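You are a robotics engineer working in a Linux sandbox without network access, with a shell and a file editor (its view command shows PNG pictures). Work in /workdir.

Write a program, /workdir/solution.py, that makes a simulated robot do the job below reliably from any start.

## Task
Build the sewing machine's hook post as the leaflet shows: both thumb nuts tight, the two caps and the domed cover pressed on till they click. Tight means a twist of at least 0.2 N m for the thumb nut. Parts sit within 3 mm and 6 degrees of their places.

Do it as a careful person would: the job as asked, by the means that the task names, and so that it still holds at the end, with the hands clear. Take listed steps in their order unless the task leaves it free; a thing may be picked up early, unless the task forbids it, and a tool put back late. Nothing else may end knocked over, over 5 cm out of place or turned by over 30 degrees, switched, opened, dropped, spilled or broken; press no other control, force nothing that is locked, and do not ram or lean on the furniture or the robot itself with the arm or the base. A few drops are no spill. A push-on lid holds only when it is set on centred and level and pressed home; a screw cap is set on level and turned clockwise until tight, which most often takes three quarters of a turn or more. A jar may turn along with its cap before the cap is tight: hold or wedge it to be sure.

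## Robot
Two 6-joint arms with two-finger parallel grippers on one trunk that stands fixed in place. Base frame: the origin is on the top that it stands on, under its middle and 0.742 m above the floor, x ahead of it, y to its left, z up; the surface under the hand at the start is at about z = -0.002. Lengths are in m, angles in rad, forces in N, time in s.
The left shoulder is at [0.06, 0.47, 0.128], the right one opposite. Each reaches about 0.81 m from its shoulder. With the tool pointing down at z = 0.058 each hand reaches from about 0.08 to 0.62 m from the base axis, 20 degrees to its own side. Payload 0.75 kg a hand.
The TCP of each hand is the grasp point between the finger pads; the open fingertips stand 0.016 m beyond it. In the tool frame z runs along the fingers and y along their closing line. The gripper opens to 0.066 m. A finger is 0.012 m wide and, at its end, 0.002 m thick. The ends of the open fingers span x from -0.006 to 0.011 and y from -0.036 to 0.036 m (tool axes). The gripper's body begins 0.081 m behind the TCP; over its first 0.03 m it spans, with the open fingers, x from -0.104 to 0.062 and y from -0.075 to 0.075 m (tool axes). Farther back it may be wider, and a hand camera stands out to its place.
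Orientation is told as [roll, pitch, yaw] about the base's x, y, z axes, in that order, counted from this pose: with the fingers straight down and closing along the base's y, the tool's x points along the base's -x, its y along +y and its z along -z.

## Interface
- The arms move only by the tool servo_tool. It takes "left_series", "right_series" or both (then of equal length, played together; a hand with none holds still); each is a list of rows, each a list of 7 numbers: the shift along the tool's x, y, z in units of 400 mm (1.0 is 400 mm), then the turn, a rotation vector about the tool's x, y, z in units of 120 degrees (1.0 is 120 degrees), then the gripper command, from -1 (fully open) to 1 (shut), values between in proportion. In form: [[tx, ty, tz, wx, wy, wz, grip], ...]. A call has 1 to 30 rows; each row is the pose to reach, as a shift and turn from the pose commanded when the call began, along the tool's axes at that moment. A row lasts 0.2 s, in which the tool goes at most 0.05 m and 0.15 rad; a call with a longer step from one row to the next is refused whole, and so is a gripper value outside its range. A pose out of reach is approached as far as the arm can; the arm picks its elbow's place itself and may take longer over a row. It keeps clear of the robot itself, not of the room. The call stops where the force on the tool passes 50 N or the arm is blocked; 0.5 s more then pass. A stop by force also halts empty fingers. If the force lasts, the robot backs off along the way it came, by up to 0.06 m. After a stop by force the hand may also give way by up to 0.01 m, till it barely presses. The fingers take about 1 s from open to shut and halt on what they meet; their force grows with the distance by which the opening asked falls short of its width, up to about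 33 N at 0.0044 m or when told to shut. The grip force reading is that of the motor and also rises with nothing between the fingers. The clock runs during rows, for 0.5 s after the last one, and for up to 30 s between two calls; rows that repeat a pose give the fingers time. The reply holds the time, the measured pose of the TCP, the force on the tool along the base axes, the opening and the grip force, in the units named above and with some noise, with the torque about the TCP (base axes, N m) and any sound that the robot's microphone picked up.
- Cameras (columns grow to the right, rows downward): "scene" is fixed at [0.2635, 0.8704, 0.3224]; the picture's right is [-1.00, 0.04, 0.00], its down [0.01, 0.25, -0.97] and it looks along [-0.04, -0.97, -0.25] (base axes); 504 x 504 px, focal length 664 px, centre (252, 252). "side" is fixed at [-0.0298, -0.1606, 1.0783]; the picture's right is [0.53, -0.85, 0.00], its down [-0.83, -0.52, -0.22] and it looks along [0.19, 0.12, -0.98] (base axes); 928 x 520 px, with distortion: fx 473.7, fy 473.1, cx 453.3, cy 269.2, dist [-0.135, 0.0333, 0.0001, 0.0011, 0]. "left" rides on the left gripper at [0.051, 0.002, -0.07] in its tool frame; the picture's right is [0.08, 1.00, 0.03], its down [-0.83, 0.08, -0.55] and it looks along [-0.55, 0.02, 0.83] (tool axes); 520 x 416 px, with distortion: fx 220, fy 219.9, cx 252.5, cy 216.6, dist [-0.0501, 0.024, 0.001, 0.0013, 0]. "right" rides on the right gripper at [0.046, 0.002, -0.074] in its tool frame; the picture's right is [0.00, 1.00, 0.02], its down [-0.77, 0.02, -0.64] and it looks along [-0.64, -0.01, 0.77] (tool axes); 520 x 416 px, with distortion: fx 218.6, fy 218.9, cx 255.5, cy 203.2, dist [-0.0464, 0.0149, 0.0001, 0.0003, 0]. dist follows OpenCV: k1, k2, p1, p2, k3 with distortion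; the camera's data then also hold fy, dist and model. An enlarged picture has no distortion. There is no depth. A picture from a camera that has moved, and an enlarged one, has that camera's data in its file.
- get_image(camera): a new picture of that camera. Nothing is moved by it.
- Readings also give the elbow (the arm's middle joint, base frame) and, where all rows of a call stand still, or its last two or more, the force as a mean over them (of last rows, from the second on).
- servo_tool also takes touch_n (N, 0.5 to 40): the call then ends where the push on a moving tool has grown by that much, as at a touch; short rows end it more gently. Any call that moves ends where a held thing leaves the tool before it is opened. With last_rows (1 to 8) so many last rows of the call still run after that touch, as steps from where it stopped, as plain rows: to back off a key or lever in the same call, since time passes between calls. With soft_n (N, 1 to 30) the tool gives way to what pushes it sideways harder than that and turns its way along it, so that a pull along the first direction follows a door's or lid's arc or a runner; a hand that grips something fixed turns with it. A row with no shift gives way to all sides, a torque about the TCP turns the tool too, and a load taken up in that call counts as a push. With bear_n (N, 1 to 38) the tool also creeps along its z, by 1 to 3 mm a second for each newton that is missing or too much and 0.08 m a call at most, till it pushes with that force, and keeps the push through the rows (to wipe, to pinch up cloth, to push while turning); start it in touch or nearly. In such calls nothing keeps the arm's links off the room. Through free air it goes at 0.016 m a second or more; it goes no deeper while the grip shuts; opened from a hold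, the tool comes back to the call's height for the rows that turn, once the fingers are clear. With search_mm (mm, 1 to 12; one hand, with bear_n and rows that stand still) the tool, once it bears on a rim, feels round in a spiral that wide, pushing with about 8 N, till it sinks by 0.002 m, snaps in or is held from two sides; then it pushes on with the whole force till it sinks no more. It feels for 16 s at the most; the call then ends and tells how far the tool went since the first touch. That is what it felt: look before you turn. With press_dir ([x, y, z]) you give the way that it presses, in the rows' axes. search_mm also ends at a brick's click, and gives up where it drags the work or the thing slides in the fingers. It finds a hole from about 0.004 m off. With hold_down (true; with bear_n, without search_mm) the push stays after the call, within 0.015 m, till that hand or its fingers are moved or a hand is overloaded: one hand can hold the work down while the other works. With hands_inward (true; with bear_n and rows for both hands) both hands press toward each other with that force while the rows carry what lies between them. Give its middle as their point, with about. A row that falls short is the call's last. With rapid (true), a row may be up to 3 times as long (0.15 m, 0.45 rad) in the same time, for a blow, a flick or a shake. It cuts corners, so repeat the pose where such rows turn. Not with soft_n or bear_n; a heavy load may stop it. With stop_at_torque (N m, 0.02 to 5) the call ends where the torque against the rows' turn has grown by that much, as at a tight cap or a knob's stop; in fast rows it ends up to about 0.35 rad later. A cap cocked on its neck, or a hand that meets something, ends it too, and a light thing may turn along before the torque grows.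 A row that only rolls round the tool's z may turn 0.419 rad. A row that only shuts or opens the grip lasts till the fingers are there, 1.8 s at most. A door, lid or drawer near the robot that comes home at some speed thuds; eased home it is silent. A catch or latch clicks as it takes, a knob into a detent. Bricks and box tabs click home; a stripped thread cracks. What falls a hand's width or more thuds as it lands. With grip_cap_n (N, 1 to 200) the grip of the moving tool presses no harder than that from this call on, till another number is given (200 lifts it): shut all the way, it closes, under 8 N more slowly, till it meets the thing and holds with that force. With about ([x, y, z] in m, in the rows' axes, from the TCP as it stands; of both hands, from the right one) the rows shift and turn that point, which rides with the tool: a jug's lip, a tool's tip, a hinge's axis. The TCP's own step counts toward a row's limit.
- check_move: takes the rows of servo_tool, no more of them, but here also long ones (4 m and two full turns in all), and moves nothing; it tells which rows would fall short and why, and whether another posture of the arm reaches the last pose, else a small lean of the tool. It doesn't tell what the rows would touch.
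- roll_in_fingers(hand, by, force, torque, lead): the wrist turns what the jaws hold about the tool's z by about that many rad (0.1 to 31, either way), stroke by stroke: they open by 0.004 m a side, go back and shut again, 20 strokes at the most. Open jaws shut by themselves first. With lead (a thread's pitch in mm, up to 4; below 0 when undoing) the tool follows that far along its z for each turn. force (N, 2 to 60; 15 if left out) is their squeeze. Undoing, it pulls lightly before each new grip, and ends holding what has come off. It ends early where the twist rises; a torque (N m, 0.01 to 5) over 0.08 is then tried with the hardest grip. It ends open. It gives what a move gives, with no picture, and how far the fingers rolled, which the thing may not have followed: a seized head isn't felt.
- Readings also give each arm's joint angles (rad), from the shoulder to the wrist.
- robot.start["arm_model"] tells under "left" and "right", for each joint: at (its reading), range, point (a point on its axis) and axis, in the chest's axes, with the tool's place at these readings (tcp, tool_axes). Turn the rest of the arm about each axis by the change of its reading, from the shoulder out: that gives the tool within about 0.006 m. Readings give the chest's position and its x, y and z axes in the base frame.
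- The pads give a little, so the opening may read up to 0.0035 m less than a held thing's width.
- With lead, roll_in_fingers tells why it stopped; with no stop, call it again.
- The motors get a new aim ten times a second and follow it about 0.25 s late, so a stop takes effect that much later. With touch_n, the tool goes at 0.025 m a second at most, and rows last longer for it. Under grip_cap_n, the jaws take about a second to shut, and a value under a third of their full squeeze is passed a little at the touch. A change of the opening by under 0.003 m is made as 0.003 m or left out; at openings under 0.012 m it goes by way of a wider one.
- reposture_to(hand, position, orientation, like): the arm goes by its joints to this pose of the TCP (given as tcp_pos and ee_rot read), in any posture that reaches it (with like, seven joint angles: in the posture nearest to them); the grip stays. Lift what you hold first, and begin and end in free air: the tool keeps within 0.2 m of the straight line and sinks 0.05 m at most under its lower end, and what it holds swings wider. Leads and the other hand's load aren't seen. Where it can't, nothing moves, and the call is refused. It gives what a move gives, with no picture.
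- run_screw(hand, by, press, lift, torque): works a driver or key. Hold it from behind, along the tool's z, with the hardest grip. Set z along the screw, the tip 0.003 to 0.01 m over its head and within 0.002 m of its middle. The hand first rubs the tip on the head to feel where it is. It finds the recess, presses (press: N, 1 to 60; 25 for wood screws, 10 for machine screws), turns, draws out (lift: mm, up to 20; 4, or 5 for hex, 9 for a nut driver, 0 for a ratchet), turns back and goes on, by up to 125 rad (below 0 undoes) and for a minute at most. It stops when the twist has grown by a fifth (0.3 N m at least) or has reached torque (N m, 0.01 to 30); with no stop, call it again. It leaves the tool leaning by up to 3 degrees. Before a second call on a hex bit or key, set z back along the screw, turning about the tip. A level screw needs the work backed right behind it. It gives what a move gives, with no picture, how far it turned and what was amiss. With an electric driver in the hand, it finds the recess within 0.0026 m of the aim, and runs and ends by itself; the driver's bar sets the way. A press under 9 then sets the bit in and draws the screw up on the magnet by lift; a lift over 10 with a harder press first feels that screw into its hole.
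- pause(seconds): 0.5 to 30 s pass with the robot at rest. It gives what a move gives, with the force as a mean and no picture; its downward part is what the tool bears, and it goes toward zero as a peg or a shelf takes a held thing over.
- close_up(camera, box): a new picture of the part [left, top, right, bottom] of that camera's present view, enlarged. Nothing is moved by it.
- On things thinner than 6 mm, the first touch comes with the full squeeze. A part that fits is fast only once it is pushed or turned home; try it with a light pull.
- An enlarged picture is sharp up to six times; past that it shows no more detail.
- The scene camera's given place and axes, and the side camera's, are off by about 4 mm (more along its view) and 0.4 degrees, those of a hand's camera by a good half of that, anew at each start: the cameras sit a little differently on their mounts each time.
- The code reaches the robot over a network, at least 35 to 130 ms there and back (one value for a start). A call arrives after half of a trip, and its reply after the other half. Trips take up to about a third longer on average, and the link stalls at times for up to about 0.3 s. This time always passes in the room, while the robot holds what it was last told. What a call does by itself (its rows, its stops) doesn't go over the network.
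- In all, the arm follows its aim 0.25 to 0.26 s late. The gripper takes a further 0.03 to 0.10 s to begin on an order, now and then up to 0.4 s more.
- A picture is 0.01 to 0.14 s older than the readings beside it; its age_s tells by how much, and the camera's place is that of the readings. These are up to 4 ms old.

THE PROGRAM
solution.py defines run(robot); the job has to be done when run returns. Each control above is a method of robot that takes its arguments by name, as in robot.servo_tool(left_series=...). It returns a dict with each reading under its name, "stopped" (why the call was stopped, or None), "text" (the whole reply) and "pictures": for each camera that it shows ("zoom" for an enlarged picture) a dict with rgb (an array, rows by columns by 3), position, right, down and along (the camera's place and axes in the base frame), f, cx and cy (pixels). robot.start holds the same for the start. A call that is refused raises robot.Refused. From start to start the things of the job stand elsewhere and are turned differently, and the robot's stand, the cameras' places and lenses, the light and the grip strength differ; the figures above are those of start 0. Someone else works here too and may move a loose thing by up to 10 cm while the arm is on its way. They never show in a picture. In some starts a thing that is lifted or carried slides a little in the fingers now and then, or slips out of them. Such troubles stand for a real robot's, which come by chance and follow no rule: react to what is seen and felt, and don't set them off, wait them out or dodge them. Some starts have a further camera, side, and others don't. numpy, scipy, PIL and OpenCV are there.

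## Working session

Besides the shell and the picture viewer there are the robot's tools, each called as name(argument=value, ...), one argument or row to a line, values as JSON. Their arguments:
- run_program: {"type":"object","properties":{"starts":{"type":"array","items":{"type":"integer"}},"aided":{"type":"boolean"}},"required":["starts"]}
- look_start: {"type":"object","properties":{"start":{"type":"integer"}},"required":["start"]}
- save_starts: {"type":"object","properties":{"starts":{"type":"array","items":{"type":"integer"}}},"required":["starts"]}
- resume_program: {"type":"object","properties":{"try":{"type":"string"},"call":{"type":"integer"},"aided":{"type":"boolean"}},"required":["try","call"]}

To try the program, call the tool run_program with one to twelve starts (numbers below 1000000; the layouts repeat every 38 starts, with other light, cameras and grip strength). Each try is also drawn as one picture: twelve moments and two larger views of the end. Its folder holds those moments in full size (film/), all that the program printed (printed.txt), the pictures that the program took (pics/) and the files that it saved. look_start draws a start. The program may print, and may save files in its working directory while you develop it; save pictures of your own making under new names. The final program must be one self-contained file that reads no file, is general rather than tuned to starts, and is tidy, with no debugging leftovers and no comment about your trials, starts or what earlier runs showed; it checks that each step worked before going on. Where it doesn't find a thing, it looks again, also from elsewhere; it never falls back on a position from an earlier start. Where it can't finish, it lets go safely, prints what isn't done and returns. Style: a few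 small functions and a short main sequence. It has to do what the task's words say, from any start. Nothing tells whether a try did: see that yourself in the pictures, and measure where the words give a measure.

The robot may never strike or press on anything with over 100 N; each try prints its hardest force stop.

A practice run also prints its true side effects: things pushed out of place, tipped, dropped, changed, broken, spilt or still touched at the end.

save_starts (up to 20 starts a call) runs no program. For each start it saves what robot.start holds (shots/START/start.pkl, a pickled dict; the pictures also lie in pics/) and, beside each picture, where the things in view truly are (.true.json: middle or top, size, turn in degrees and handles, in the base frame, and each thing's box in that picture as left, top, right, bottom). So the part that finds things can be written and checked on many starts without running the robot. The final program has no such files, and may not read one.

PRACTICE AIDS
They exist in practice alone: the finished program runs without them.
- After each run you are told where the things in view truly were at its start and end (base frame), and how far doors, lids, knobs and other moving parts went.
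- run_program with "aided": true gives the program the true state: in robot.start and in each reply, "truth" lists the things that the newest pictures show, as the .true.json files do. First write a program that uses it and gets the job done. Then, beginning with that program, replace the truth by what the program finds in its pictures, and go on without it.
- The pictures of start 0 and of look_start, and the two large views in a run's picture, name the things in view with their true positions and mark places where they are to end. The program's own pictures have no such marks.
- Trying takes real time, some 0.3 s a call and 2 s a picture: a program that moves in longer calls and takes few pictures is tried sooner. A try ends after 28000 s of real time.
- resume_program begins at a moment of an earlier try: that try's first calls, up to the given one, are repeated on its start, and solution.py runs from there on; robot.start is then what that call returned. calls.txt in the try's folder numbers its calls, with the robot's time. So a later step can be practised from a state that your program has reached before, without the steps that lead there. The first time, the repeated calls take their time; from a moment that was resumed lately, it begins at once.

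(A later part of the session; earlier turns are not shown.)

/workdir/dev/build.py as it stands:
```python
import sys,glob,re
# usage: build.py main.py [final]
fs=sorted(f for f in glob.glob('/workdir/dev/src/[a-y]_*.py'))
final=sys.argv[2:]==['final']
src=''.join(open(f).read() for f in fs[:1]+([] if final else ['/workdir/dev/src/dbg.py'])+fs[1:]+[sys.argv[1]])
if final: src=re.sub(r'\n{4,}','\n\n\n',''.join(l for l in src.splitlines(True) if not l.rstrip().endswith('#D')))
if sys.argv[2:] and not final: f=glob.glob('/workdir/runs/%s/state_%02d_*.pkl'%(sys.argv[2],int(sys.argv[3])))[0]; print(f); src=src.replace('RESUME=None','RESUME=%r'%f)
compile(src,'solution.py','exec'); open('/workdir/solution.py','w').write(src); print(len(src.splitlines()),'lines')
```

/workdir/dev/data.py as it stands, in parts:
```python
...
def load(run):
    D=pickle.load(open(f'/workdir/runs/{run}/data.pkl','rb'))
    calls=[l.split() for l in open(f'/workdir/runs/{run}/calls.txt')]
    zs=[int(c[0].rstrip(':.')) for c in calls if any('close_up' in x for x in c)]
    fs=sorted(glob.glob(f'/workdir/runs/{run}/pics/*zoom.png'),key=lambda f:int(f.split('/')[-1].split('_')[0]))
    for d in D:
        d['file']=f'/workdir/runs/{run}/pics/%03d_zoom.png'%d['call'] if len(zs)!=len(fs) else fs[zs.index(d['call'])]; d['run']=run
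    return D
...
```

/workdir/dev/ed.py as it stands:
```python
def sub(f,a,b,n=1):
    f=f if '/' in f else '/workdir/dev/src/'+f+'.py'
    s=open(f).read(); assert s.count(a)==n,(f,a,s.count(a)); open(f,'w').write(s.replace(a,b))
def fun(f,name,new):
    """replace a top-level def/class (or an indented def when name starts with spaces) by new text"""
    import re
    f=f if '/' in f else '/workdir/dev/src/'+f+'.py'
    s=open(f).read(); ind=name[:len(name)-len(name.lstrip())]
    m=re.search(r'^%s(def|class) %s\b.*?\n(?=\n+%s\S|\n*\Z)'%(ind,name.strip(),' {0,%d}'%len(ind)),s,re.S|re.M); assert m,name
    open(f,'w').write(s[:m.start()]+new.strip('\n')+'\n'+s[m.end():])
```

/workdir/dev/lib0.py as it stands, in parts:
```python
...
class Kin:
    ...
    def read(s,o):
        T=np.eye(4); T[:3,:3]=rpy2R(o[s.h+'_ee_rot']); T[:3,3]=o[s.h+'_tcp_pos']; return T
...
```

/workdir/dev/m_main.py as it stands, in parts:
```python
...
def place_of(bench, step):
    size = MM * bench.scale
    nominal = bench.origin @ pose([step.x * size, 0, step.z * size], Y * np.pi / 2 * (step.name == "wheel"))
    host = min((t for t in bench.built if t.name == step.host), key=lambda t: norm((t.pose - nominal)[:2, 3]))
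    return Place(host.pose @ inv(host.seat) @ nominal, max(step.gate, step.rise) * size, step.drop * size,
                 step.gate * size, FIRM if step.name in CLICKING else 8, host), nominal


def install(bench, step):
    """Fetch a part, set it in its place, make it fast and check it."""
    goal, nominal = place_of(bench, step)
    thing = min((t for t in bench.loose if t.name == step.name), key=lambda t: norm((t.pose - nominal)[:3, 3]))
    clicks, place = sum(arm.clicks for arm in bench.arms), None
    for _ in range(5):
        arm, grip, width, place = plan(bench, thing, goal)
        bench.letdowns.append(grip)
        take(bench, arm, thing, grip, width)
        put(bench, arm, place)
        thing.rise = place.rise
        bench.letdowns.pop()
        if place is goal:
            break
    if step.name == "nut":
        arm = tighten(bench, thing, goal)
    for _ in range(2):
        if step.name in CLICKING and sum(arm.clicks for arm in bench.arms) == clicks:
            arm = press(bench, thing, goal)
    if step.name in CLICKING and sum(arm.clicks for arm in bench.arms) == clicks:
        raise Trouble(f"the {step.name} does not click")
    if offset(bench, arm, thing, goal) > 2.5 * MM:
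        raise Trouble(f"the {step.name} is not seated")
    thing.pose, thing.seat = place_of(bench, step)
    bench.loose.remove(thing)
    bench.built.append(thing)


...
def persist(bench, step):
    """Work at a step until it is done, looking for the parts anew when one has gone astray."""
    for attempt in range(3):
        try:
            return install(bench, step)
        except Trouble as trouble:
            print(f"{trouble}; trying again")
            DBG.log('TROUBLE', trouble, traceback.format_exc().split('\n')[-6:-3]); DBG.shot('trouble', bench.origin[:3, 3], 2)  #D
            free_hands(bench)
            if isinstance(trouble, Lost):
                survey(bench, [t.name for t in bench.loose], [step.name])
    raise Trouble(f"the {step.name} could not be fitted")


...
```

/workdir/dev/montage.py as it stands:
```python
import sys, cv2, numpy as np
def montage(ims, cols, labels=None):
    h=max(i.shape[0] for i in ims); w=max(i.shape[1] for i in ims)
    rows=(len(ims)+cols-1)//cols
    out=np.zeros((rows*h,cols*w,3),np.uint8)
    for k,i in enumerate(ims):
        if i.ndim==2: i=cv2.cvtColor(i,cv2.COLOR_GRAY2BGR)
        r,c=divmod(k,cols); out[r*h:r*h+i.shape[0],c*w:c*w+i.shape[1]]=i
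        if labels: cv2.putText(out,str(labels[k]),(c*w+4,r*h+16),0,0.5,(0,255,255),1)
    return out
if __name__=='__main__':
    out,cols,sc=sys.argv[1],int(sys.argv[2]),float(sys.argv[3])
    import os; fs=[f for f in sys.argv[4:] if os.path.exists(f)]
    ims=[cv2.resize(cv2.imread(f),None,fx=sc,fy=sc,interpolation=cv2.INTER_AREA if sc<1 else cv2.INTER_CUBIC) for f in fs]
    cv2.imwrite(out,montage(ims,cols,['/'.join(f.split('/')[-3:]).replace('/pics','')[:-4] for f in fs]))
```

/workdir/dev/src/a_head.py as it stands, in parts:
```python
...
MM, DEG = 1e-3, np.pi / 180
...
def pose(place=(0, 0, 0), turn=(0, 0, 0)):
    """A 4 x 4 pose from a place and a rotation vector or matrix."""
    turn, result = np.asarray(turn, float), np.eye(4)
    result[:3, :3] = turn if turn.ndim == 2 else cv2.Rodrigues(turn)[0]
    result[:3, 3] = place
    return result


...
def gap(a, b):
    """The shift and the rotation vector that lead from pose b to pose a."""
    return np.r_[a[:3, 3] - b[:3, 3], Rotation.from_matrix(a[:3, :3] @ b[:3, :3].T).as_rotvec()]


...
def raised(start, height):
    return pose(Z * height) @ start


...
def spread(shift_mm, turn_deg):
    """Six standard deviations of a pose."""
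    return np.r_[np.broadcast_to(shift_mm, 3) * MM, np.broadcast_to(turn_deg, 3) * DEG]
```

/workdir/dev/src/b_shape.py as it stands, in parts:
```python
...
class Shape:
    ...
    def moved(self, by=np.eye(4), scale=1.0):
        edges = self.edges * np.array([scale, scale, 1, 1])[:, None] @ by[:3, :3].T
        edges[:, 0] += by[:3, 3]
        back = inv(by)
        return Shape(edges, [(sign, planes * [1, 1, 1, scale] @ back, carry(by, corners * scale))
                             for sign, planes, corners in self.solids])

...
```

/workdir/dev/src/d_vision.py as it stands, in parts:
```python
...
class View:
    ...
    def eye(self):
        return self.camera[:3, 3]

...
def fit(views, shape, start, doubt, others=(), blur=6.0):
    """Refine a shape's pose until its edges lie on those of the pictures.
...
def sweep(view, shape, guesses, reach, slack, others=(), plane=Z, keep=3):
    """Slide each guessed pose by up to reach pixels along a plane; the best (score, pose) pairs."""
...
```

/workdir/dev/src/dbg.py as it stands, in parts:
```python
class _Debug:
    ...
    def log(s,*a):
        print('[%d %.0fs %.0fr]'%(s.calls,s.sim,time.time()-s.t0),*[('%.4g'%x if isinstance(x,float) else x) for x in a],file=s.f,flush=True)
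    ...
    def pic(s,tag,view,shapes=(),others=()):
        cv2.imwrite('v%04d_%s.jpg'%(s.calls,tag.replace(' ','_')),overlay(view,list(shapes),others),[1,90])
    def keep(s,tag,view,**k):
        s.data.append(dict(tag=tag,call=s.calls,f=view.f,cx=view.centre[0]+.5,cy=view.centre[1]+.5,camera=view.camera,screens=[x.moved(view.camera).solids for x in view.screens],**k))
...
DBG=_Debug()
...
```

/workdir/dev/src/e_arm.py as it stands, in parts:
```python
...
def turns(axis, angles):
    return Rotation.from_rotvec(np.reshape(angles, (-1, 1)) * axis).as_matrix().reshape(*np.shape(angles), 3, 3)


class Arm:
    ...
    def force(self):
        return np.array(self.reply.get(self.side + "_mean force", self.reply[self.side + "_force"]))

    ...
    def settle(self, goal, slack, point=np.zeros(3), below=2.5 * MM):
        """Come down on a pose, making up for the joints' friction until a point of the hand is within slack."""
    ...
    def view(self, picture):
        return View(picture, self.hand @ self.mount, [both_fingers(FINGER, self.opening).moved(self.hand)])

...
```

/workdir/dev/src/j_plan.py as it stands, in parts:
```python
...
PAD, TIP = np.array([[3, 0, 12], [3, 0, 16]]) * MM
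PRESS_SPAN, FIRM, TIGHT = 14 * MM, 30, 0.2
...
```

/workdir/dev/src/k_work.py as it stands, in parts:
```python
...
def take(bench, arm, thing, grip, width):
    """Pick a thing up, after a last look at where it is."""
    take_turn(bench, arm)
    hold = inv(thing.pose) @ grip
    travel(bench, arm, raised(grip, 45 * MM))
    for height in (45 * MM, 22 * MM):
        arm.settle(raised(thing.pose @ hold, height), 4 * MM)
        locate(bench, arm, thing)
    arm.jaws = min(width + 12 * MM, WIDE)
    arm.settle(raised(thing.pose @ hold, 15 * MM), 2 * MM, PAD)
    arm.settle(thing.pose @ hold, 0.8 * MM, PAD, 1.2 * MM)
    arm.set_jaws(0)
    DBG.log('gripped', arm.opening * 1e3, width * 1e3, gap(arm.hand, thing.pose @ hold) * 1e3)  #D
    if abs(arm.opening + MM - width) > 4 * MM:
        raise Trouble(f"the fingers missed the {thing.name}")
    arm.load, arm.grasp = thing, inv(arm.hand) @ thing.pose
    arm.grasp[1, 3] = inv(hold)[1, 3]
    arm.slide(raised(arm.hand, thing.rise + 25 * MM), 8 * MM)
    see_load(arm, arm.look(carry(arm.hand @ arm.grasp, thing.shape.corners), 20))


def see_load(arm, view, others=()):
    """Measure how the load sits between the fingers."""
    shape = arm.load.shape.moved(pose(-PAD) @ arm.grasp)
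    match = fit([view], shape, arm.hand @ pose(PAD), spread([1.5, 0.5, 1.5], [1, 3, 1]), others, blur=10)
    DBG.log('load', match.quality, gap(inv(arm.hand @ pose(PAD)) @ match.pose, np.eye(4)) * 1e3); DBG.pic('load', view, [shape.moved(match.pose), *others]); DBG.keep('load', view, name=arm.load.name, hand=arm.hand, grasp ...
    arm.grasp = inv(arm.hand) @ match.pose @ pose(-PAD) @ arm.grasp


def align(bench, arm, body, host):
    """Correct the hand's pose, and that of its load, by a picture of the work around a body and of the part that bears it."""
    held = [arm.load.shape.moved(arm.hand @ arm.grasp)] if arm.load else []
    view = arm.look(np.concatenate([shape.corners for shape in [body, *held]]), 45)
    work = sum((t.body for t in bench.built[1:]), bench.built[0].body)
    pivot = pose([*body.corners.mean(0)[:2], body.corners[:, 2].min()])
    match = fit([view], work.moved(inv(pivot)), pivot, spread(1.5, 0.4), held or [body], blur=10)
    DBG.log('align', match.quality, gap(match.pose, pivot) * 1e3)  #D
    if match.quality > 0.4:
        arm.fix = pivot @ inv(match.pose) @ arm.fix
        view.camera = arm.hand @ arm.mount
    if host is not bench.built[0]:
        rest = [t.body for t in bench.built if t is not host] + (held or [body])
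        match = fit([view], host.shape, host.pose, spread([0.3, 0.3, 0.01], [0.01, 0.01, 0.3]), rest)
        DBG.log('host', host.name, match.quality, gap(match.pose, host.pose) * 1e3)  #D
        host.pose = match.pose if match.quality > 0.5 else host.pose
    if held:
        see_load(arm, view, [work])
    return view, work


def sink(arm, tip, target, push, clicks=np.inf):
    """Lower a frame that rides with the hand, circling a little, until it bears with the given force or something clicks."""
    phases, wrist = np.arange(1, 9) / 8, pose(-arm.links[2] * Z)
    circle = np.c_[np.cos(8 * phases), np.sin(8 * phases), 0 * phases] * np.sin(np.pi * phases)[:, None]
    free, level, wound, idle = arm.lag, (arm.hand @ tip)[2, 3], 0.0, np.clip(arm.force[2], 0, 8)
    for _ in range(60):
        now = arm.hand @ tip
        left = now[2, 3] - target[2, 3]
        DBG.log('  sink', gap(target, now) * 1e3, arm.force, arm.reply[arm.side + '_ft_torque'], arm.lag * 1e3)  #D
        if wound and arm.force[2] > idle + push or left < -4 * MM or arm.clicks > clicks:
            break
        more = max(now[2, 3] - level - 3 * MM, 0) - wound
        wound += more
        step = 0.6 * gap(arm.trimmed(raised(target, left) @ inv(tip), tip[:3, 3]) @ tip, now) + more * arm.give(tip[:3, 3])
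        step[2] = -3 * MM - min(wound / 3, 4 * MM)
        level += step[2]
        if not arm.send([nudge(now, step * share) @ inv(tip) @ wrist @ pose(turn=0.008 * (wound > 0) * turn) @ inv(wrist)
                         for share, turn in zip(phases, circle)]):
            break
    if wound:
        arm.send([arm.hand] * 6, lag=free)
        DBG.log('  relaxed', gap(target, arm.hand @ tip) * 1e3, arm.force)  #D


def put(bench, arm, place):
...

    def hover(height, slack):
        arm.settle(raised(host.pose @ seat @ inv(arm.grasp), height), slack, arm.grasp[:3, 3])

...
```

run_program(
  starts=[11,18,2],
  aided=true,
)

```text
start 11: the program ran to its end; ended at 251 s after 170 calls; force stops 0; side effects: none; picture: runs/021_start11/film.png
truly, at the start (base frame, m): flanged bush middle [0.085, 0.33, 0.012], turned 135.0 degrees; short feed shaft middle [0.344, -0.154, 0.072], turned -123.0 degrees; flanged bush middle [0.06, 0.134, 0.012], turned 178.0 degrees; long hook shaft middle [0.346, -0.233, 0.081], turned 150.0 degrees; post column middle [0.282, 0.281, 0.056], turned 110.0 degrees; head plate middle [0.198, 0.171, 0.014], turned 109.0 degrees; ball bearing middle [0.165, -0.323, 0.002], turned -147.0 degrees; rotary hook middle [0.027, 0.183, 0.012], turned -156.0 degrees; green bobbin middle [0.184, -0.238, 0.004], turned -180.0 degrees; feed wheel middle [0.313, 0.022, 0.017], turned 87.0 degrees; thumb nut middle [0.126, -0.058, 0.011], turned -28.0 degrees; thumb nut middle [0.045, 0.258, 0.011], turned -146.0 degrees; bobbin cap middle [0.202, -0.362, 0.003], turned 54.0 degrees; needle plate cap middle [0.314, 0.117, 0.006], turned 97.0 degrees; domed cover middle [0.108, -0.146, 0.019], turned -153.0 degrees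; slotted block middle [0.315, 0.022, 0.006], turned -94.0 degrees
truly, at the end (base frame, m): flanged bush middle [0.085, 0.33, 0.012], turned 135.0 degrees; short feed shaft middle [0.344, -0.154, 0.072], turned -123.0 degrees; flanged bush middle [0.217, -0.021, 0.022], turned -57.0 degrees; long hook shaft middle [0.346, -0.233, 0.081], turned 150.0 degrees; post column middle [0.282, 0.281, 0.056], turned 110.0 degrees; head plate middle [0.198, 0.171, 0.014], turned 109.0 degrees; ball bearing middle [0.165, -0.323, 0.002], turned -147.0 degrees; rotary hook middle [0.027, 0.183, 0.012], turned -156.0 degrees; green bobbin middle [0.184, -0.238, 0.004], turned -180.0 degrees; feed wheel middle [0.313, 0.022, 0.017], turned 87.0 degrees; thumb nut middle [0.126, -0.058, 0.011], turned -28.0 degrees; thumb nut middle [0.045, 0.258, 0.011], turned -146.0 degrees; bobbin cap middle [0.202, -0.362, 0.003], turned 54.0 degrees; needle plate cap middle [0.314, 0.117, 0.006], turned 97.0 degrees; domed cover middle [0.108, -0.146, 0.019], turned -153.0 degrees; slotted block middle [0.315, 0.022, 0.006], turned -94.0 degrees
ount','given_mount','shoulder','links','limits')}|dict(lens=dict(a.lens,rgb=a.lens['rgb'][...,:0])) for a in bench.arms]),open('state_%02d_%d.pkl'%(k,DBG.calls),'wb'))
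        ^^^^^^^^^^^^^^^^^^^^^^^^^^^^^^^^^^^^^^^^^^^^^^^^^^^^^^^^^^^^^^^^^^^^^^^^^^^^^^^^^^^^^^^^^^^^^^^^^^^^^^^^^^^^^^^^^^^^^^^^^^^^^^^^^^^^^^^^^^^^^^^^^^^^^^^^^^^^^^^^^^^^^^^^^^^^^^^^^^^^^^^^^^^^^^^^^^^^^^^^^^^^^^^^^^^^^^^^^^^^^^
_pickle.PicklingError: Can't pickle <class '<run_path>.Place'>: import of module '<run_path>' failed

start 18: the program ran to its end; ended at 263 s after 187 calls; force stops 0; side effects: none; picture: runs/021_start18/film.png
truly, at the start (base frame, m): flanged bush middle [0.273, 0.22, 0.007], turned 75.0 degrees; short feed shaft middle [0.358, 0.393, 0.067], turned -51.0 degrees; flanged bush middle [0.117, 0.285, 0.007], turned 34.0 degrees; long hook shaft middle [0.356, 0.313, 0.077], turned -101.0 degrees; post column middle [0.294, -0.285, 0.051], turned -64.0 degrees; head plate middle [0.134, -0.019, 0.008], turned -158.0 degrees; ball bearing middle [0.126, -0.115, -0.003], turned -93.0 degrees; rotary hook middle [0.127, 0.089, 0.007], turned 168.0 degrees; green bobbin middle [0.359, 0.16, -0.001], turned -38.0 degrees; feed wheel middle [0.206, 0.235, 0.012], turned 99.0 degrees; thumb nut middle [0.054, 0.178, 0.006], turned 31.0 degrees; thumb nut middle [0.024, 0.338, 0.006], turned 64.0 degrees; bobbin cap middle [0.161, -0.292, -0.002], turned -14.0 degrees; needle plate cap middle [0.35, 0.076, 0.0], turned -143.0 degrees; domed cover middle [0.166, -0.175, 0.014], turned -36.0 degrees; shaft block middle [0.357, 0.353, 0.008], turned -91.0 degrees
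truly, at the end (base frame, m): flanged bush middle [0.258, 0.018, 0.017], turned -100.0 degrees; short feed shaft middle [0.358, 0.393, 0.067], turned -51.0 degrees; flanged bush middle [0.117, 0.285, 0.007], turned 34.0 degrees; long hook shaft middle [0.356, 0.313, 0.077], turned -101.0 degrees; post column middle [0.294, -0.285, 0.051], turned -64.0 degrees; head plate middle [0.134, -0.019, 0.008], turned -158.0 degrees; ball bearing middle [0.126, -0.115, -0.003], turned -93.0 degrees; rotary hook middle [0.127, 0.089, 0.007], turned 168.0 degrees; green bobbin middle [0.359, 0.16, -0.001], turned -38.0 degrees; feed wheel middle [0.206, 0.235, 0.012], turned 99.0 degrees; thumb nut middle [0.054, 0.178, 0.006], turned 31.0 degrees; thumb nut middle [0.024, 0.338, 0.006], turned 64.0 degrees; bobbin cap middle [0.161, -0.292, -0.002], turned -14.0 degrees; needle plate cap middle [0.35, 0.076, 0.0], turned -143.0 degrees; domed cover middle [0.166, -0.175, 0.014], turned -36.0 degrees; slotted block middle [0.208, 0.235, 0.0], turned -81.0 degrees
ount','given_mount','shoulder','links','limits')}|dict(lens=dict(a.lens,rgb=a.lens['rgb'][...,:0])) for a in bench.arms]),open('state_%02d_%d.pkl'%(k,DBG.calls),'wb'))
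        ^^^^^^^^^^^^^^^^^^^^^^^^^^^^^^^^^^^^^^^^^^^^^^^^^^^^^^^^^^^^^^^^^^^^^^^^^^^^^^^^^^^^^^^^^^^^^^^^^^^^^^^^^^^^^^^^^^^^^^^^^^^^^^^^^^^^^^^^^^^^^^^^^^^^^^^^^^^^^^^^^^^^^^^^^^^^^^^^^^^^^^^^^^^^^^^^^^^^^^^^^^^^^^^^^^^^^^^^^^^^^^
_pickle.PicklingError: Can't pickle <class '<run_path>.Place'>: import of module '<run_path>' failed

start 2: the program ran to its end; ended at 555 s after 521 calls; force stops 0; side effects: none; picture: runs/021_start2/film.png
truly, at the start (base frame, m): flanged bush middle [0.438, 0.053, 0.01], turned 22.0 degrees; short feed shaft middle [0.456, -0.299, 0.069], turned -13.0 degrees; flanged bush middle [0.211, 0.356, 0.01], turned -82.0 degrees; long hook shaft middle [0.493, -0.368, 0.078], turned 168.0 degrees; post column middle [0.463, 0.406, 0.053], turned -101.0 degrees; head plate middle [0.333, -0.081, 0.012], turned -72.0 degrees; ball bearing middle [0.441, -0.113, 0.0], turned -117.0 degrees; rotary hook middle [0.265, 0.515, 0.01], turned -96.0 degrees; green bobbin middle [0.337, 0.554, 0.002], turned -157.0 degrees; feed wheel middle [0.359, 0.281, 0.015], turned 88.0 degrees; thumb nut middle [0.232, 0.26, 0.009], turned 66.0 degrees; thumb nut middle [0.331, 0.404, 0.009], turned -1.0 degrees; bobbin cap middle [0.169, -0.208, 0.001], turned -92.0 degrees; needle plate cap middle [0.457, 0.124, 0.004], turned 60.0 degrees; domed cover middle [0.259, 0.002, 0.017], turned -137.0 degrees; slotted block middle [0.36, 0.28, 0.004], turned -92.0 degrees
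truly, at the end (base frame, m): flanged bush middle [0.351, 0.07, 0.031], turned -77.0 degrees; short feed shaft middle [0.456, -0.299, 0.069], turned -13.0 degrees; flanged bush middle [0.211, 0.356, 0.01], turned -82.0 degrees; long hook shaft middle [0.493, -0.368, 0.078], turned 168.0 degrees; post column middle [0.463, 0.406, 0.053], turned -101.0 degrees; head plate middle [0.333, -0.081, 0.012], turned -72.0 degrees; ball bearing middle [0.441, -0.113, 0.0], turned -117.0 degrees; rotary hook middle [0.265, 0.515, 0.01], turned -96.0 degrees; green bobbin middle [0.337, 0.554, 0.002], turned -157.0 degrees; feed wheel middle [0.359, 0.281, 0.015], turned 88.0 degrees; thumb nut middle [0.232, 0.26, 0.009], turned 66.0 degrees; thumb nut middle [0.331, 0.404, 0.009], turned -1.0 degrees; bobbin cap middle [0.169, -0.208, 0.001], turned -92.0 degrees; needle plate cap middle [0.457, 0.124, 0.004], turned 60.0 degrees; domed cover middle [0.259, 0.002, 0.017], turned -137.0 degrees; shaft block middle [0.474, -0.334, 0.012], turned 118.0 degrees
the bush is not in its place; trying again
not found: bush; not done: bush, bush, long shaft, short shaft, column, nut, nut, head plate, bearing, hook, bobbin, bobbin cap, wheel, needle cap, dome
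```

```bash
cd /workdir && for s in 11 18 2; do dev/lg 021_start$s 0 200 'pano|SURVEY|calibrated|STEP|CHECK|plate '; done; dev/lg 021_start2 140 260 'plan|pre|grip|load|align|sink|left|TROU|heard|stop'; ls runs/021_start2/v*
```

```text
6 plate 0.7794 874.5 [0.2 -0. -0.0 0.0 -0.0 -1.4]
44 calibrated 0.986 [214.9 -1.7 -1.8 0. 0. -1481.5] [array([6.55, -6.83, 2.04, -29.73, -4. , -33.3]), array([-2.54, 6.3 , -2.7 , 6.69, -1.26, 22.0])]
57 pano 1 missing 17 
69 pano 2 missing 11 
80 pano 3 missing 7 
91 pano 4 missing 6 
104 pano 5 missing 3 ['bush', 'bobbin cap', 'dome']
117 pano 6 missing 1 ['bush']
128 pano 7 missing 0 []
128 SURVEY 7 []
128 STEP 0
168 CHECK bush 0.7784 [0.3 -0.1 0.5] [-0.0 -0.8 0. ]
168 STEP 1
 save_state(bench, len(STEPS) - len(steps)) #D
6 plate 0.7307 884.5 [0.2 0.0 -0.0 0.0 -0.0 -1.4]
44 calibrated 0.9952 [251.2 36.9 -5.9 0. 0. -1492.6] [array([25.71, -3.79, -7.04, -60.5 , 51.93, 54.9]), array([7.76, -14.6 , 3.15, 21.27, -2.26, 28.6 ])]
55 pano 1 missing 17 
66 pano 2 missing 10 
79 pano 3 missing 5 
92 pano 4 missing 2 ['bearing', 'bobbin cap']
105 pano 5 missing 2 ['bearing', 'bobbin cap']
117 pano 6 missing 1 ['bobbin cap']
130 pano 7 missing 1 ['bobbin cap']
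143 pano 8 missing 0 []
143 SURVEY 8 []
143 STEP 0
185 CHECK bush 0.7402 [-0.2 0.5 0.3] [-0.3 -1.2 0. ]
185 STEP 1
 save_state(bench, len(STEPS) - len(steps)) #D
6 plate 0.6262 625.6 [0.3 0.1 -0.0 0.0 0.0 -1.6]
10 plate 0.762 799.3 [0.3 0.0 -0.0 0.0 -0.0 -1.5]
48 calibrated 0.9748 [353.7 93.2 -4.1 -0. -0. -1599.5] [array([15.35, -0.65, -3.88, -31.02, 27.29, 20.3]), array([23.02, 4.22, -4.13, -44.9 , -17.48, -4.1])]
61 pano 1 missing 17 
75 pano 2 missing 12 
88 pano 3 missing 6 
99 pano 4 missing 6 
112 pano 5 missing 3 ['long shaft', 'hook', 'dome']
125 pano 6 missing 2 ['hook', 'dome']
137 pano 7 missing 1 ['hook']
151 pano 8 missing 0 []
151 SURVEY 8 []
151 STEP 0
151 plan bush 0.6381 via 0 left 0 lean -15
155 pre bush 0.7615 [0.3 -1.1 2.5 -0.9 -5.0 9.5]
159 pre bush 0.7755 [0.1 -0.0 -0.2 0.1 -0.7 22.5 ]
174 gripped 21.1 22.4 [0.3 0.7 0.0 8.4 3.7 -4.0]
176 load 0.8233 [-0.4 -0.2 -0.2 2.1 -1.7 -0.4]
178 align 0.729 [0.1 -0.8 0.4 4.0 12.9 -1.9]
178 load 0.7371 [-0.0 0. 0.1 1.0 -2.8 -0.3]
182 align 0.6721 [0.0 -0.2 -0.6 -0.9 17.9 2.1]
182 load 0.8086 [0.0 0.0 0.0 0.1 5.6 -0.0]
185 sink [-0.6 0.1 -18.6 14.5 5.1 -4.9] [4. -2.8 2.5] [0.2, 0.18, -0.0] [-0.4 3.5 1.5 4.1 -2.2 0.7]
186 sink [-2.4 0.2 -18.0 13.8 12.8 -1.3] [2. -1.6 4.8] [0.14, 0.19, 0.0] [-2.4 5.1 7.4 1.3 -4.4 -2. ]
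187 sink [-2.3 0.9 -17.9 15.1 15.5 -4.1] [3.2 -1.5 7.7] [0.24, 0.15, -0.0] [-2.9 9.3 10.3 0.2 -3.3 -0.0]
188 sink [-0.9 1.3 -17.6 17.9 8.4 -3.2] [5.8 -6.4 12.7] [0.11, 0.02, -0.0] [-4.6 13.3 14.2 8.1 -3.5 -3.7]
190 align 0.6814 [-0.1 0.1 -0.7 1.1 25.5 -0.5]
190 load 0.7983 [-0.2 -0.0 -0.1 -11.5 36.0 2.7]
190 left 18.19
195 align 0.6338 [0. 0.4 -0.4 0.2 41.6 -0.3]
195 load 0.8131 [-0. 0.0 0.0 -4.1 1.9 1.1]
197 sink [-0.5 -0.1 -20.8 6.2 5.3 -2.2] [-6.8 7.1 -0.4] [-0.08, -0.04, 0.0] [2.1 3.7 -2.3 -3.0 -2.5 -0.7]
198 sink [-1.3 0.4 -20.3 7.6 9.4 -5.6 ] [-3.9 5.8 0.4] [0.08, 0.08, -0.0] [1.5 6.4 1.9 -4.8 -3.9 3.8]
199 sink [-2.1 1.9 -19.9 17.8 9.9 -0.5 ] [1.7 -2.5 3.2] [0.01, -0.1, 0.0] [-1.0 7.3 7.8 1.2 -2.9 -3.3]
200 sink [-0.5 1.5 -19.5 14.1 3.1 -5.0] [4.9 -4.5 9.2] [0.05, 0.17, -0.0] [-2.4 10.3 12.8 7.9 -5.2 -1. ]
201 sink [-0.1 1.5 -19.2 12.5 4.5 -3.2] [-1.6 1.8 8.2] [-0.33, -0.14, 0.1] [-2.8 15.7 17.9 12.6 -5.1 -1.1 ]
202 sink [-0.2 1.5 -18.8 12.4 8.6 -4.3] [4.4 -3.5 15.4] [-0.12, 0.09, 0.0] [-2.7 24.7 22.7 16.0 -2.4 0.9]
203 sink [0.6 1. -16.6 11.3 8. 2.6] [3.5 -3.6 17.8] [-0.31, -0.1, 0.1] [-2.2 31.8 26.3 21.2 0.4 -5.3]
205 align 0.6222 [-0.4 -2.1 -1.1 2.6 40.8 -1.2]
205 load 0.7813 [-1.3 -0.0 -2.3 -19.9 121.8 6.5]
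205 left 20.34
209 align 0.4081 [1.5 0.9 1.3 -1.0 -1.2 1.2]
209 load 0.7646 [0.0 -0.0 -0.1 -4.6 2.9 1.7]
217 sink [-0.3 -0.1 -20.3 8.9 7.1 0.3] [3.9 -3.4 3.7] [0.2, 0.16, -0.1] [2.4 1.1 3.6 0.7 -4.7 -0.8]
218 sink [-0.8 0.5 -20.4 14.2 9.6 -0.8] [-0.2 0.1 4.9] [0.23, 0.19, -0.1] [0.6 5.0 6.4 3.6 -6.2 -3.4]
219 sink [-1.2 1.6 -20.5 20.1 6.2 -8.6] [-4.4 3.1 6.6] [-0.22, -0.15, 0.1] [-2.7 6.3 12.0 12.5 -8.1 -1.4]
220 sink [-0.7 1.0 -20.2 16.6 8.9 -4.1] [-6.2 4.5 7. ] [-0.27, -0.14, 0.1] [-3.8 11.0 15.6 17.0 -7.8 -4.7]
221 sink [-0.5 1.2 -20.0 14.7 9.6 -6.8] [2.6 -2.2 15.5] [-0.06, 0.16, 0.0] [-4.6 16.3 23.0 22.2 -9.3 -1.7]
222 sink [0.1 1.3 -19.3 14.3 13.5 -7.5] [1.1 -1. 17.5] [-0.26, -0.05, 0.1] [-3.9 27.1 25.5 27.1 -5.2 0.3]
223 sink [8.9 1.1 -5.1 -15.1 0.2 17.6] [3.9 -7.3 12.8] [0.04, 0.14, -0.1] [15.3 19.6 18.1 21.8 -2.9 -4.5]
224 sink [8.8 1.7 -5.0 -2.1 -4.6 10.8] [-2.4 2.9 23.8] [0.22, 0.15, -0.1] [20.5 29.9 23.2 19.1 -33.6 9.5 ]
225 sink [8.8 2.0 -4.8 7.7 -1.5 11.1] [-6.3 4. 27.5] [0.18, 0.2, -0.1] [25.9 44.4 19.5 31.3 -35.3 4.0]
226 sink [8.7 2.1 -4.7 9.9 -0.9 8.4] [-16.3 12.6 33.5] [-0.05, 0.08, 0.0] [31.6 58.6 16.9 43.1 -37.4 2.3]
228 align 0.3594 [-0.3 -2.8 -1.2 -0.5 -1.9 0.3]
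228 load 0.1994 [2.4 0.3 1.9 -9.8 100.0 3.2]
228 left 2.157
232 align 0.3487 [-2.1 -1.3 -2.1 1.4 -3.4 -2.2]
232 TROUBLE the bush is not in its place [' if offset(bench, arm, thing, goal) > 2.5 * MM:', ' ~~~~~~^^^^^^^^^^^^^^^^^^^^^^^^^', ' File "solution.py", line 1411, in offset']
runs/021_start2/v0155_pre.jpg
runs/021_start2/v0159_pre.jpg
runs/021_start2/v0176_load.jpg
runs/021_start2/v0178_load.jpg
runs/021_start2/v0182_load.jpg
runs/021_start2/v0190_load.jpg
runs/021_start2/v0191_stuck_scene.jpg
runs/021_start2/v0192_stuck_side.jpg
runs/021_start2/v0195_load.jpg
runs/021_start2/v0205_load.jpg
runs/021_start2/v0206_stuck_scene.jpg
runs/021_start2/v0207_stuck_side.jpg
runs/021_start2/v0209_load.jpg
runs/021_start2/v0228_load.jpg
runs/021_start2/v0232_check.jpg
runs/021_start2/v0233_trouble_scene.jpg
runs/021_start2/v0234_trouble_side.jpg
```

```bash
cd /workdir && python3 dev/montage.py tmp/m.jpg 3 1 runs/021_start2/v0{178,182,190,195}_load.jpg runs/021_start2/v0191* runs/021_start2/v0232*
```

```text
(no output)
```

View /workdir/tmp/m.jpg

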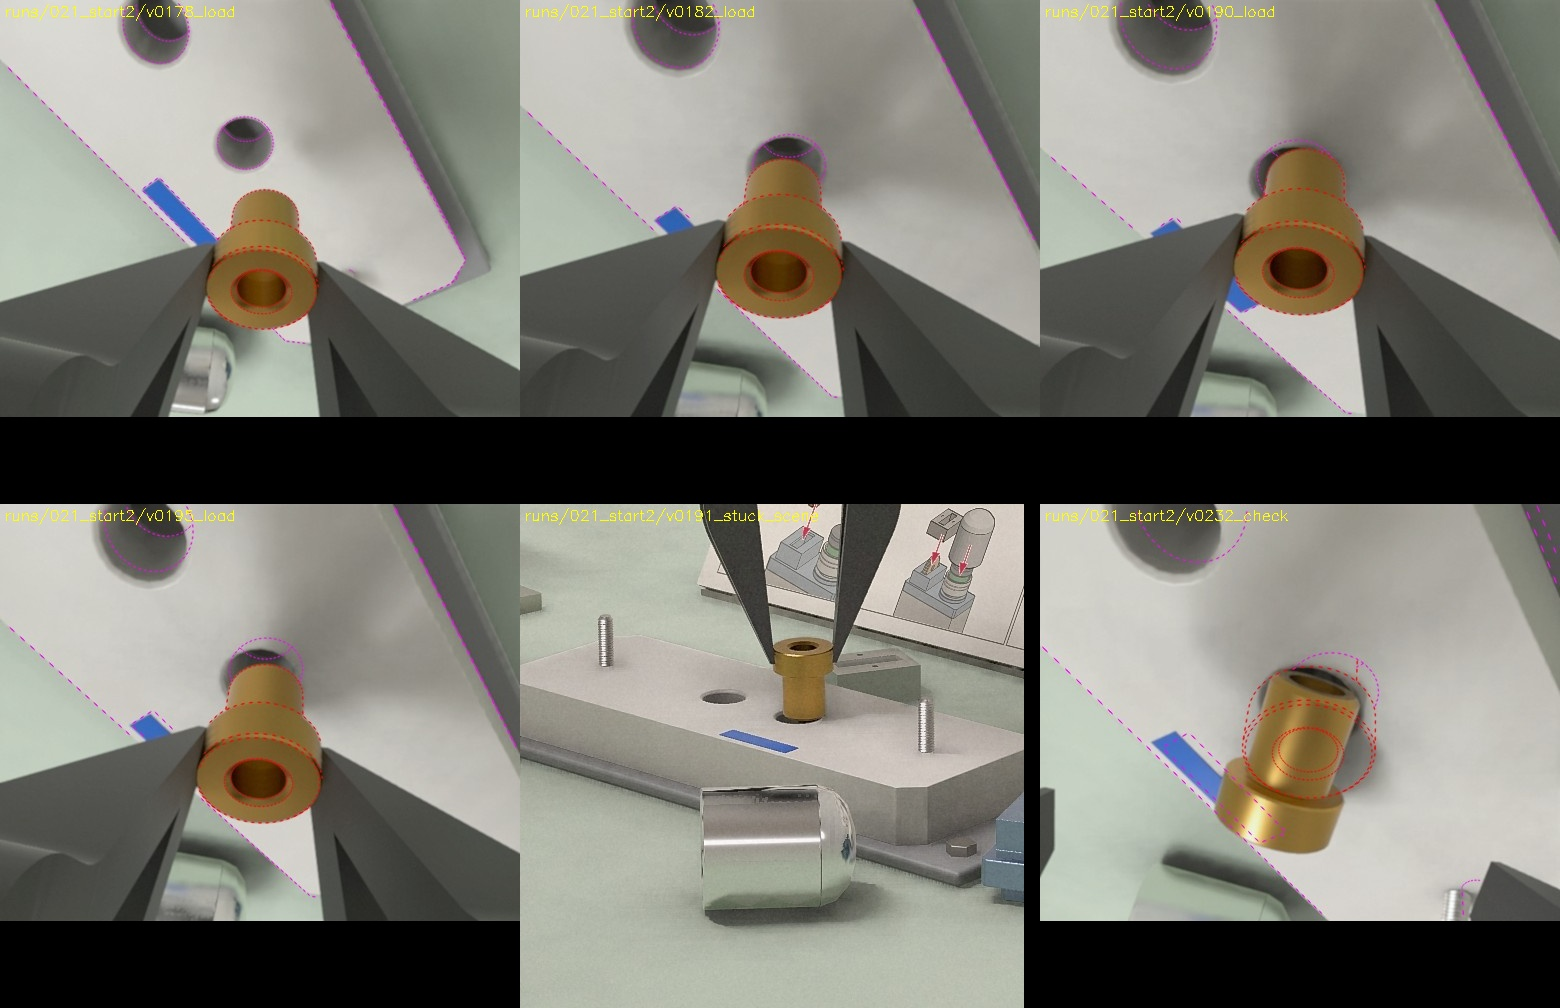

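```bash
cd /workdir && python3 - <<'EOF'
exec(open('/workdir/dev/ed.py').read())
sub('/workdir/dev/m_main.py',"    thing.pose, thing.seat = place_of(bench, step)\n","    thing.pose, thing.seat = place_of(bench, step)[0].pose, nominal\n")
fun('k_work','see_load','''
def see_load(arm, view, others=()):
    """Measure how the load sits between the fingers; it may have slid or swung about the pads."""
    shape, pad = arm.load.shape.moved(pose(-PAD) @ arm.grasp), arm.hand @ pose(PAD)
    doubt = spread([1.5, 0.3, 1.5], [0.5, 2, 0.5])
    match = fit([view], shape, pad, doubt, others, blur=10)
    if match.quality < 0.6:
        guesses = [pad @ pose([x * MM, 0, z * MM], Y * a * DEG) for x in (-4, 0, 4) for z in (-4, 0, 4, 8) for a in range(-32, 33, 4)]
        for _, guess in sweep(view, shape, guesses, 8, 4, plane=view.camera[:3, 2]):
            other = fit([view], shape, guess, doubt, others)
            match = other if other.quality > match.quality + 0.08 else match
    DBG.log('load', match.quality, gap(inv(pad) @ match.pose, np.eye(4)) * 1e3); DBG.pic('load', view, [shape.moved(match.pose), *others]); DBG.keep('load', view, name=arm.load.name, hand=arm.hand, grasp=arm.grasp, fix=arm.fix)  #D
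    arm.grasp = inv(arm.hand) @ match.pose @ pose(-PAD) @ arm.grasp
''')
sub('k_work','''    match = fit([view], work.moved(inv(pivot)), pivot, spread(1.5, 0.4), held or [body], blur=10)
    DBG.log('align', match.quality, gap(match.pose, pivot) * 1e3)  #D
''','''    match = fit([view], work.moved(inv(pivot)), arm.fix @ pivot, spread([1, 1, 0.3], [0.02, 0.02, 0.15]), held or [body], blur=10)
    DBG.log('align', match.quality, gap(match.pose, arm.fix @ pivot) * 1e3)  #D
''')
sub('k_work','''    for attempt in range(3):
        hover(place.gate + 8 * MM, 2 * MM)
        align(bench, arm, body, host)
        hover(place.gate + 3 * MM, 0.6 * MM)
        sink(arm, arm.grasp, host.pose @ seat, min(place.push + 8 * attempt, FIRM), clicks)
''','''    for attempt in range(7):
        hover(place.gate + 8 * MM, 2 * MM)
        align(bench, arm, body, host)
        aside = pose(turns(Z, 2.4 * attempt) @ X * 1.2 * MM * (attempt > 1))
        hover(place.gate + 3 * MM, 0.6 * MM, aside)
        sink(arm, arm.grasp, aside @ host.pose @ seat, min(place.push + 4 * attempt, FIRM), clicks, place.gate - 2.5 * MM)
''')
sub('k_work','''    def hover(height, slack):
        arm.settle(raised(host.pose''','''    def hover(height, slack, aside=np.eye(4)):
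        arm.settle(raised(aside @ host.pose''')
sub('k_work','''def sink(arm, tip, target, push, clicks=np.inf):
    """Lower a frame that rides with the hand, circling a little, until it bears with the given force or something clicks."""
''','''def sink(arm, tip, target, push, clicks, guided=np.inf):
    """Lower a frame that rides with the hand, circling a little, until something clicks or it bears.

    It bears with the given force only once it is within the guided height of the target.
    """
''')
sub('k_work','arm.force[2] > idle + push or','arm.force[2] > idle + (push if left < guided else 5) or')
EOF
python3 dev/build.py dev/m_main.py
```

```text
1578 lines
```

run_program(
  starts=[11,18,2],
  aided=true,
)

```text
start 11: the program ran to its end; ended at 265 s after 180 calls; force stops 0; side effects: none; picture: runs/022_start11/film.png
truly, at the start (base frame, m): flanged bush middle [0.085, 0.33, 0.012], turned 135.0 degrees; short feed shaft middle [0.344, -0.154, 0.072], turned -123.0 degrees; flanged bush middle [0.06, 0.134, 0.012], turned 178.0 degrees; long hook shaft middle [0.346, -0.233, 0.081], turned 150.0 degrees; post column middle [0.282, 0.281, 0.056], turned 110.0 degrees; head plate middle [0.198, 0.171, 0.014], turned 109.0 degrees; ball bearing middle [0.165, -0.323, 0.002], turned -147.0 degrees; rotary hook middle [0.027, 0.183, 0.012], turned -156.0 degrees; green bobbin middle [0.184, -0.238, 0.004], turned -180.0 degrees; feed wheel middle [0.313, 0.022, 0.017], turned 87.0 degrees; thumb nut middle [0.126, -0.058, 0.011], turned -28.0 degrees; thumb nut middle [0.045, 0.258, 0.011], turned -146.0 degrees; bobbin cap middle [0.202, -0.362, 0.003], turned 54.0 degrees; needle plate cap middle [0.314, 0.117, 0.006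], turned 97.0 degrees; domed cover middle [0.108, -0.146, 0.019], turned -153.0 degrees; slotted block middle [0.315, 0.022, 0.006], turned -94.0 degrees
truly, at the end (base frame, m): flanged bush middle [0.085, 0.33, 0.012], turned 135.0 degrees; short feed shaft middle [0.344, -0.154, 0.072], turned -123.0 degrees; flanged bush middle [0.217, -0.021, 0.022], turned -57.0 degrees; long hook shaft middle [0.346, -0.233, 0.081], turned 150.0 degrees; post column middle [0.282, 0.281, 0.056], turned 110.0 degrees; head plate middle [0.198, 0.171, 0.014], turned 109.0 degrees; ball bearing middle [0.165, -0.323, 0.002], turned -147.0 degrees; rotary hook middle [0.027, 0.183, 0.012], turned -156.0 degrees; green bobbin middle [0.184, -0.238, 0.004], turned -180.0 degrees; feed wheel middle [0.313, 0.022, 0.017], turned 87.0 degrees; thumb nut middle [0.126, -0.058, 0.011], turned -28.0 degrees; thumb nut middle [0.045, 0.258, 0.011], turned -146.0 degrees; bobbin cap middle [0.202, -0.362, 0.003], turned 54.0 degrees; needle plate cap middle [0.314, 0.117, 0.006], turned 97.0 degrees; domed cover middle [0.108, -0.146, 0.019], turned -153.0 degrees; slotted block middle [0.315, 0.022, 0.006], turned -94.0 degrees
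the hand was stopped short; trying again
the hand was stopped short; trying again
the arm was stopped on its way; trying again
the bush could not be fitted; not done: bush, long shaft, short shaft, column, nut, nut, head plate, bearing, hook, bobbin, bobbin cap, wheel, needle cap, dome

start 18: the program ran to its end; ended at 1126 s after 822 calls; force stops 0; side effects: none; picture: runs/022_start18/film.png
truly, at the start (base frame, m): flanged bush middle [0.273, 0.22, 0.007], turned 75.0 degrees; short feed shaft middle [0.358, 0.393, 0.067], turned -51.0 degrees; flanged bush middle [0.117, 0.285, 0.007], turned 34.0 degrees; long hook shaft middle [0.356, 0.313, 0.077], turned -101.0 degrees; post column middle [0.294, -0.285, 0.051], turned -64.0 degrees; head plate middle [0.134, -0.019, 0.008], turned -158.0 degrees; ball bearing middle [0.126, -0.115, -0.003], turned -93.0 degrees; rotary hook middle [0.127, 0.089, 0.007], turned 168.0 degrees; green bobbin middle [0.359, 0.16, -0.001], turned -38.0 degrees; feed wheel middle [0.206, 0.235, 0.012], turned 99.0 degrees; thumb nut middle [0.054, 0.178, 0.006], turned 31.0 degrees; thumb nut middle [0.024, 0.338, 0.006], turned 64.0 degrees; bobbin cap middle [0.161, -0.292, -0.002], turned -14.0 degrees; needle plate cap middle [0.35, 0.076, 0.0], turned -143.0 degrees; domed cover middle [0.166, -0.175, 0.014], turned -36.0 degrees; shaft block middle [0.357, 0.353, 0.008], turned -91.0 degrees
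truly, at the end (base frame, m): flanged bush middle [0.258, 0.018, 0.017], turned -48.0 degrees; short feed shaft middle [0.255, 0.056, 0.074], turned 124.0 degrees; long hook shaft middle [0.258, 0.018, 0.084], turned -82.0 degrees; post column middle [0.256, 0.037, 0.079], turned -86.0 degrees; head plate middle [0.134, -0.019, 0.008], turned -158.0 degrees; ball bearing middle [0.126, -0.115, -0.003], turned -93.0 degrees; rotary hook middle [0.127, 0.089, 0.007], turned 168.0 degrees; green bobbin middle [0.359, 0.16, -0.001], turned -38.0 degrees; feed wheel middle [0.206, 0.235, 0.012], turned 99.0 degrees; thumb nut middle [0.262, -0.045, 0.042], turned -98.0 degrees; thumb nut middle [0.024, 0.338, 0.006], turned 64.0 degrees; bobbin cap middle [0.161, -0.292, -0.002], turned -14.0 degrees; needle plate cap middle [0.35, 0.076, 0.0], turned -143.0 degrees; domed cover middle [0.166, -0.175, 0.014], turned -36.0 degrees; slotted block middle [0.208, 0.235, 0.0], turned -81.0 degrees; shaft block middle [0.353, 0.354, 0.008], turned -93.0 degrees
the bush is not where it was; trying again
the bush is not where it was; trying again
the arm was stopped on its way; trying again
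the arm was stopped on its way; trying again
the arm was stopped on its way; trying again
the nut could not be fitted; not done: nut, head plate, bearing, hook, bobbin, bobbin cap, wheel, needle cap, dome

start 2: the program ran to its end; ended at 2312 s after 1680 calls; force stops 0; side effects: post shaft is still touched; post head is still touched; picture: runs/022_start2/film.png
truly, at the start (base frame, m): flanged bush middle [0.438, 0.053, 0.01], turned 22.0 degrees; short feed shaft middle [0.456, -0.299, 0.069], turned -13.0 degrees; flanged bush middle [0.211, 0.356, 0.01], turned -82.0 degrees; long hook shaft middle [0.493, -0.368, 0.078], turned 168.0 degrees; post column middle [0.463, 0.406, 0.053], turned -101.0 degrees; head plate middle [0.333, -0.081, 0.012], turned -72.0 degrees; ball bearing middle [0.441, -0.113, 0.0], turned -117.0 degrees; rotary hook middle [0.265, 0.515, 0.01], turned -96.0 degrees; green bobbin middle [0.337, 0.554, 0.002], turned -157.0 degrees; feed wheel middle [0.359, 0.281, 0.015], turned 88.0 degrees; thumb nut middle [0.232, 0.26, 0.009], turned 66.0 degrees; thumb nut middle [0.331, 0.404, 0.009], turned -1.0 degrees; bobbin cap middle [0.169, -0.208, 0.001], turned -92.0 degrees; needle plate cap middle [0.457, 0.124, 0.004], turned 60.0 degrees; domed cover middle [0.259, 0.002, 0.017], turned -137.0 degrees; slotted block middle [0.36, 0.28, 0.004], turned -92.0 degrees
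truly, at the end (base frame, m): flanged bush middle [0.355, 0.074, 0.02], turned -81.0 degrees; short feed shaft middle [0.356, 0.111, 0.076], turned -94.0 degrees; flanged bush middle [0.357, 0.111, 0.02], turned 164.0 degrees; long hook shaft middle [0.342, 0.075, 0.138], turned -62.0 degrees; post column middle [0.356, 0.092, 0.08], turned 88.0 degrees; head plate middle [0.321, 0.081, 0.147], turned -18.0 degrees; ball bearing middle [0.32, 0.078, 0.209], turned -103.0 degrees; rotary hook middle [0.265, 0.515, 0.01], turned -96.0 degrees; green bobbin middle [0.337, 0.554, 0.002], turned -157.0 degrees; feed wheel middle [0.359, 0.281, 0.015], turned 88.0 degrees; thumb nut middle [0.359, 0.172, 0.044], turned 26.0 degrees; thumb nut middle [0.353, 0.012, 0.044], turned -111.0 degrees; bobbin cap middle [0.169, -0.208, 0.001], turned -92.0 degrees; needle plate cap middle [0.457, 0.124, 0.004], turned 60.0 degrees; domed cover middle [0.259, 0.002, 0.017], turned -137.0 degrees; slotted block middle [0.36, 0.28, 0.004], turned -92.0 degrees
the bush is not where it was; trying again
the short shaft is not in its place; trying again
the nut is not where it was; trying again
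the bearing does not go in; trying again
the arm was stopped on its way; not done: bearing, hook, bobbin, bobbin cap, wheel, needle cap, dome
```

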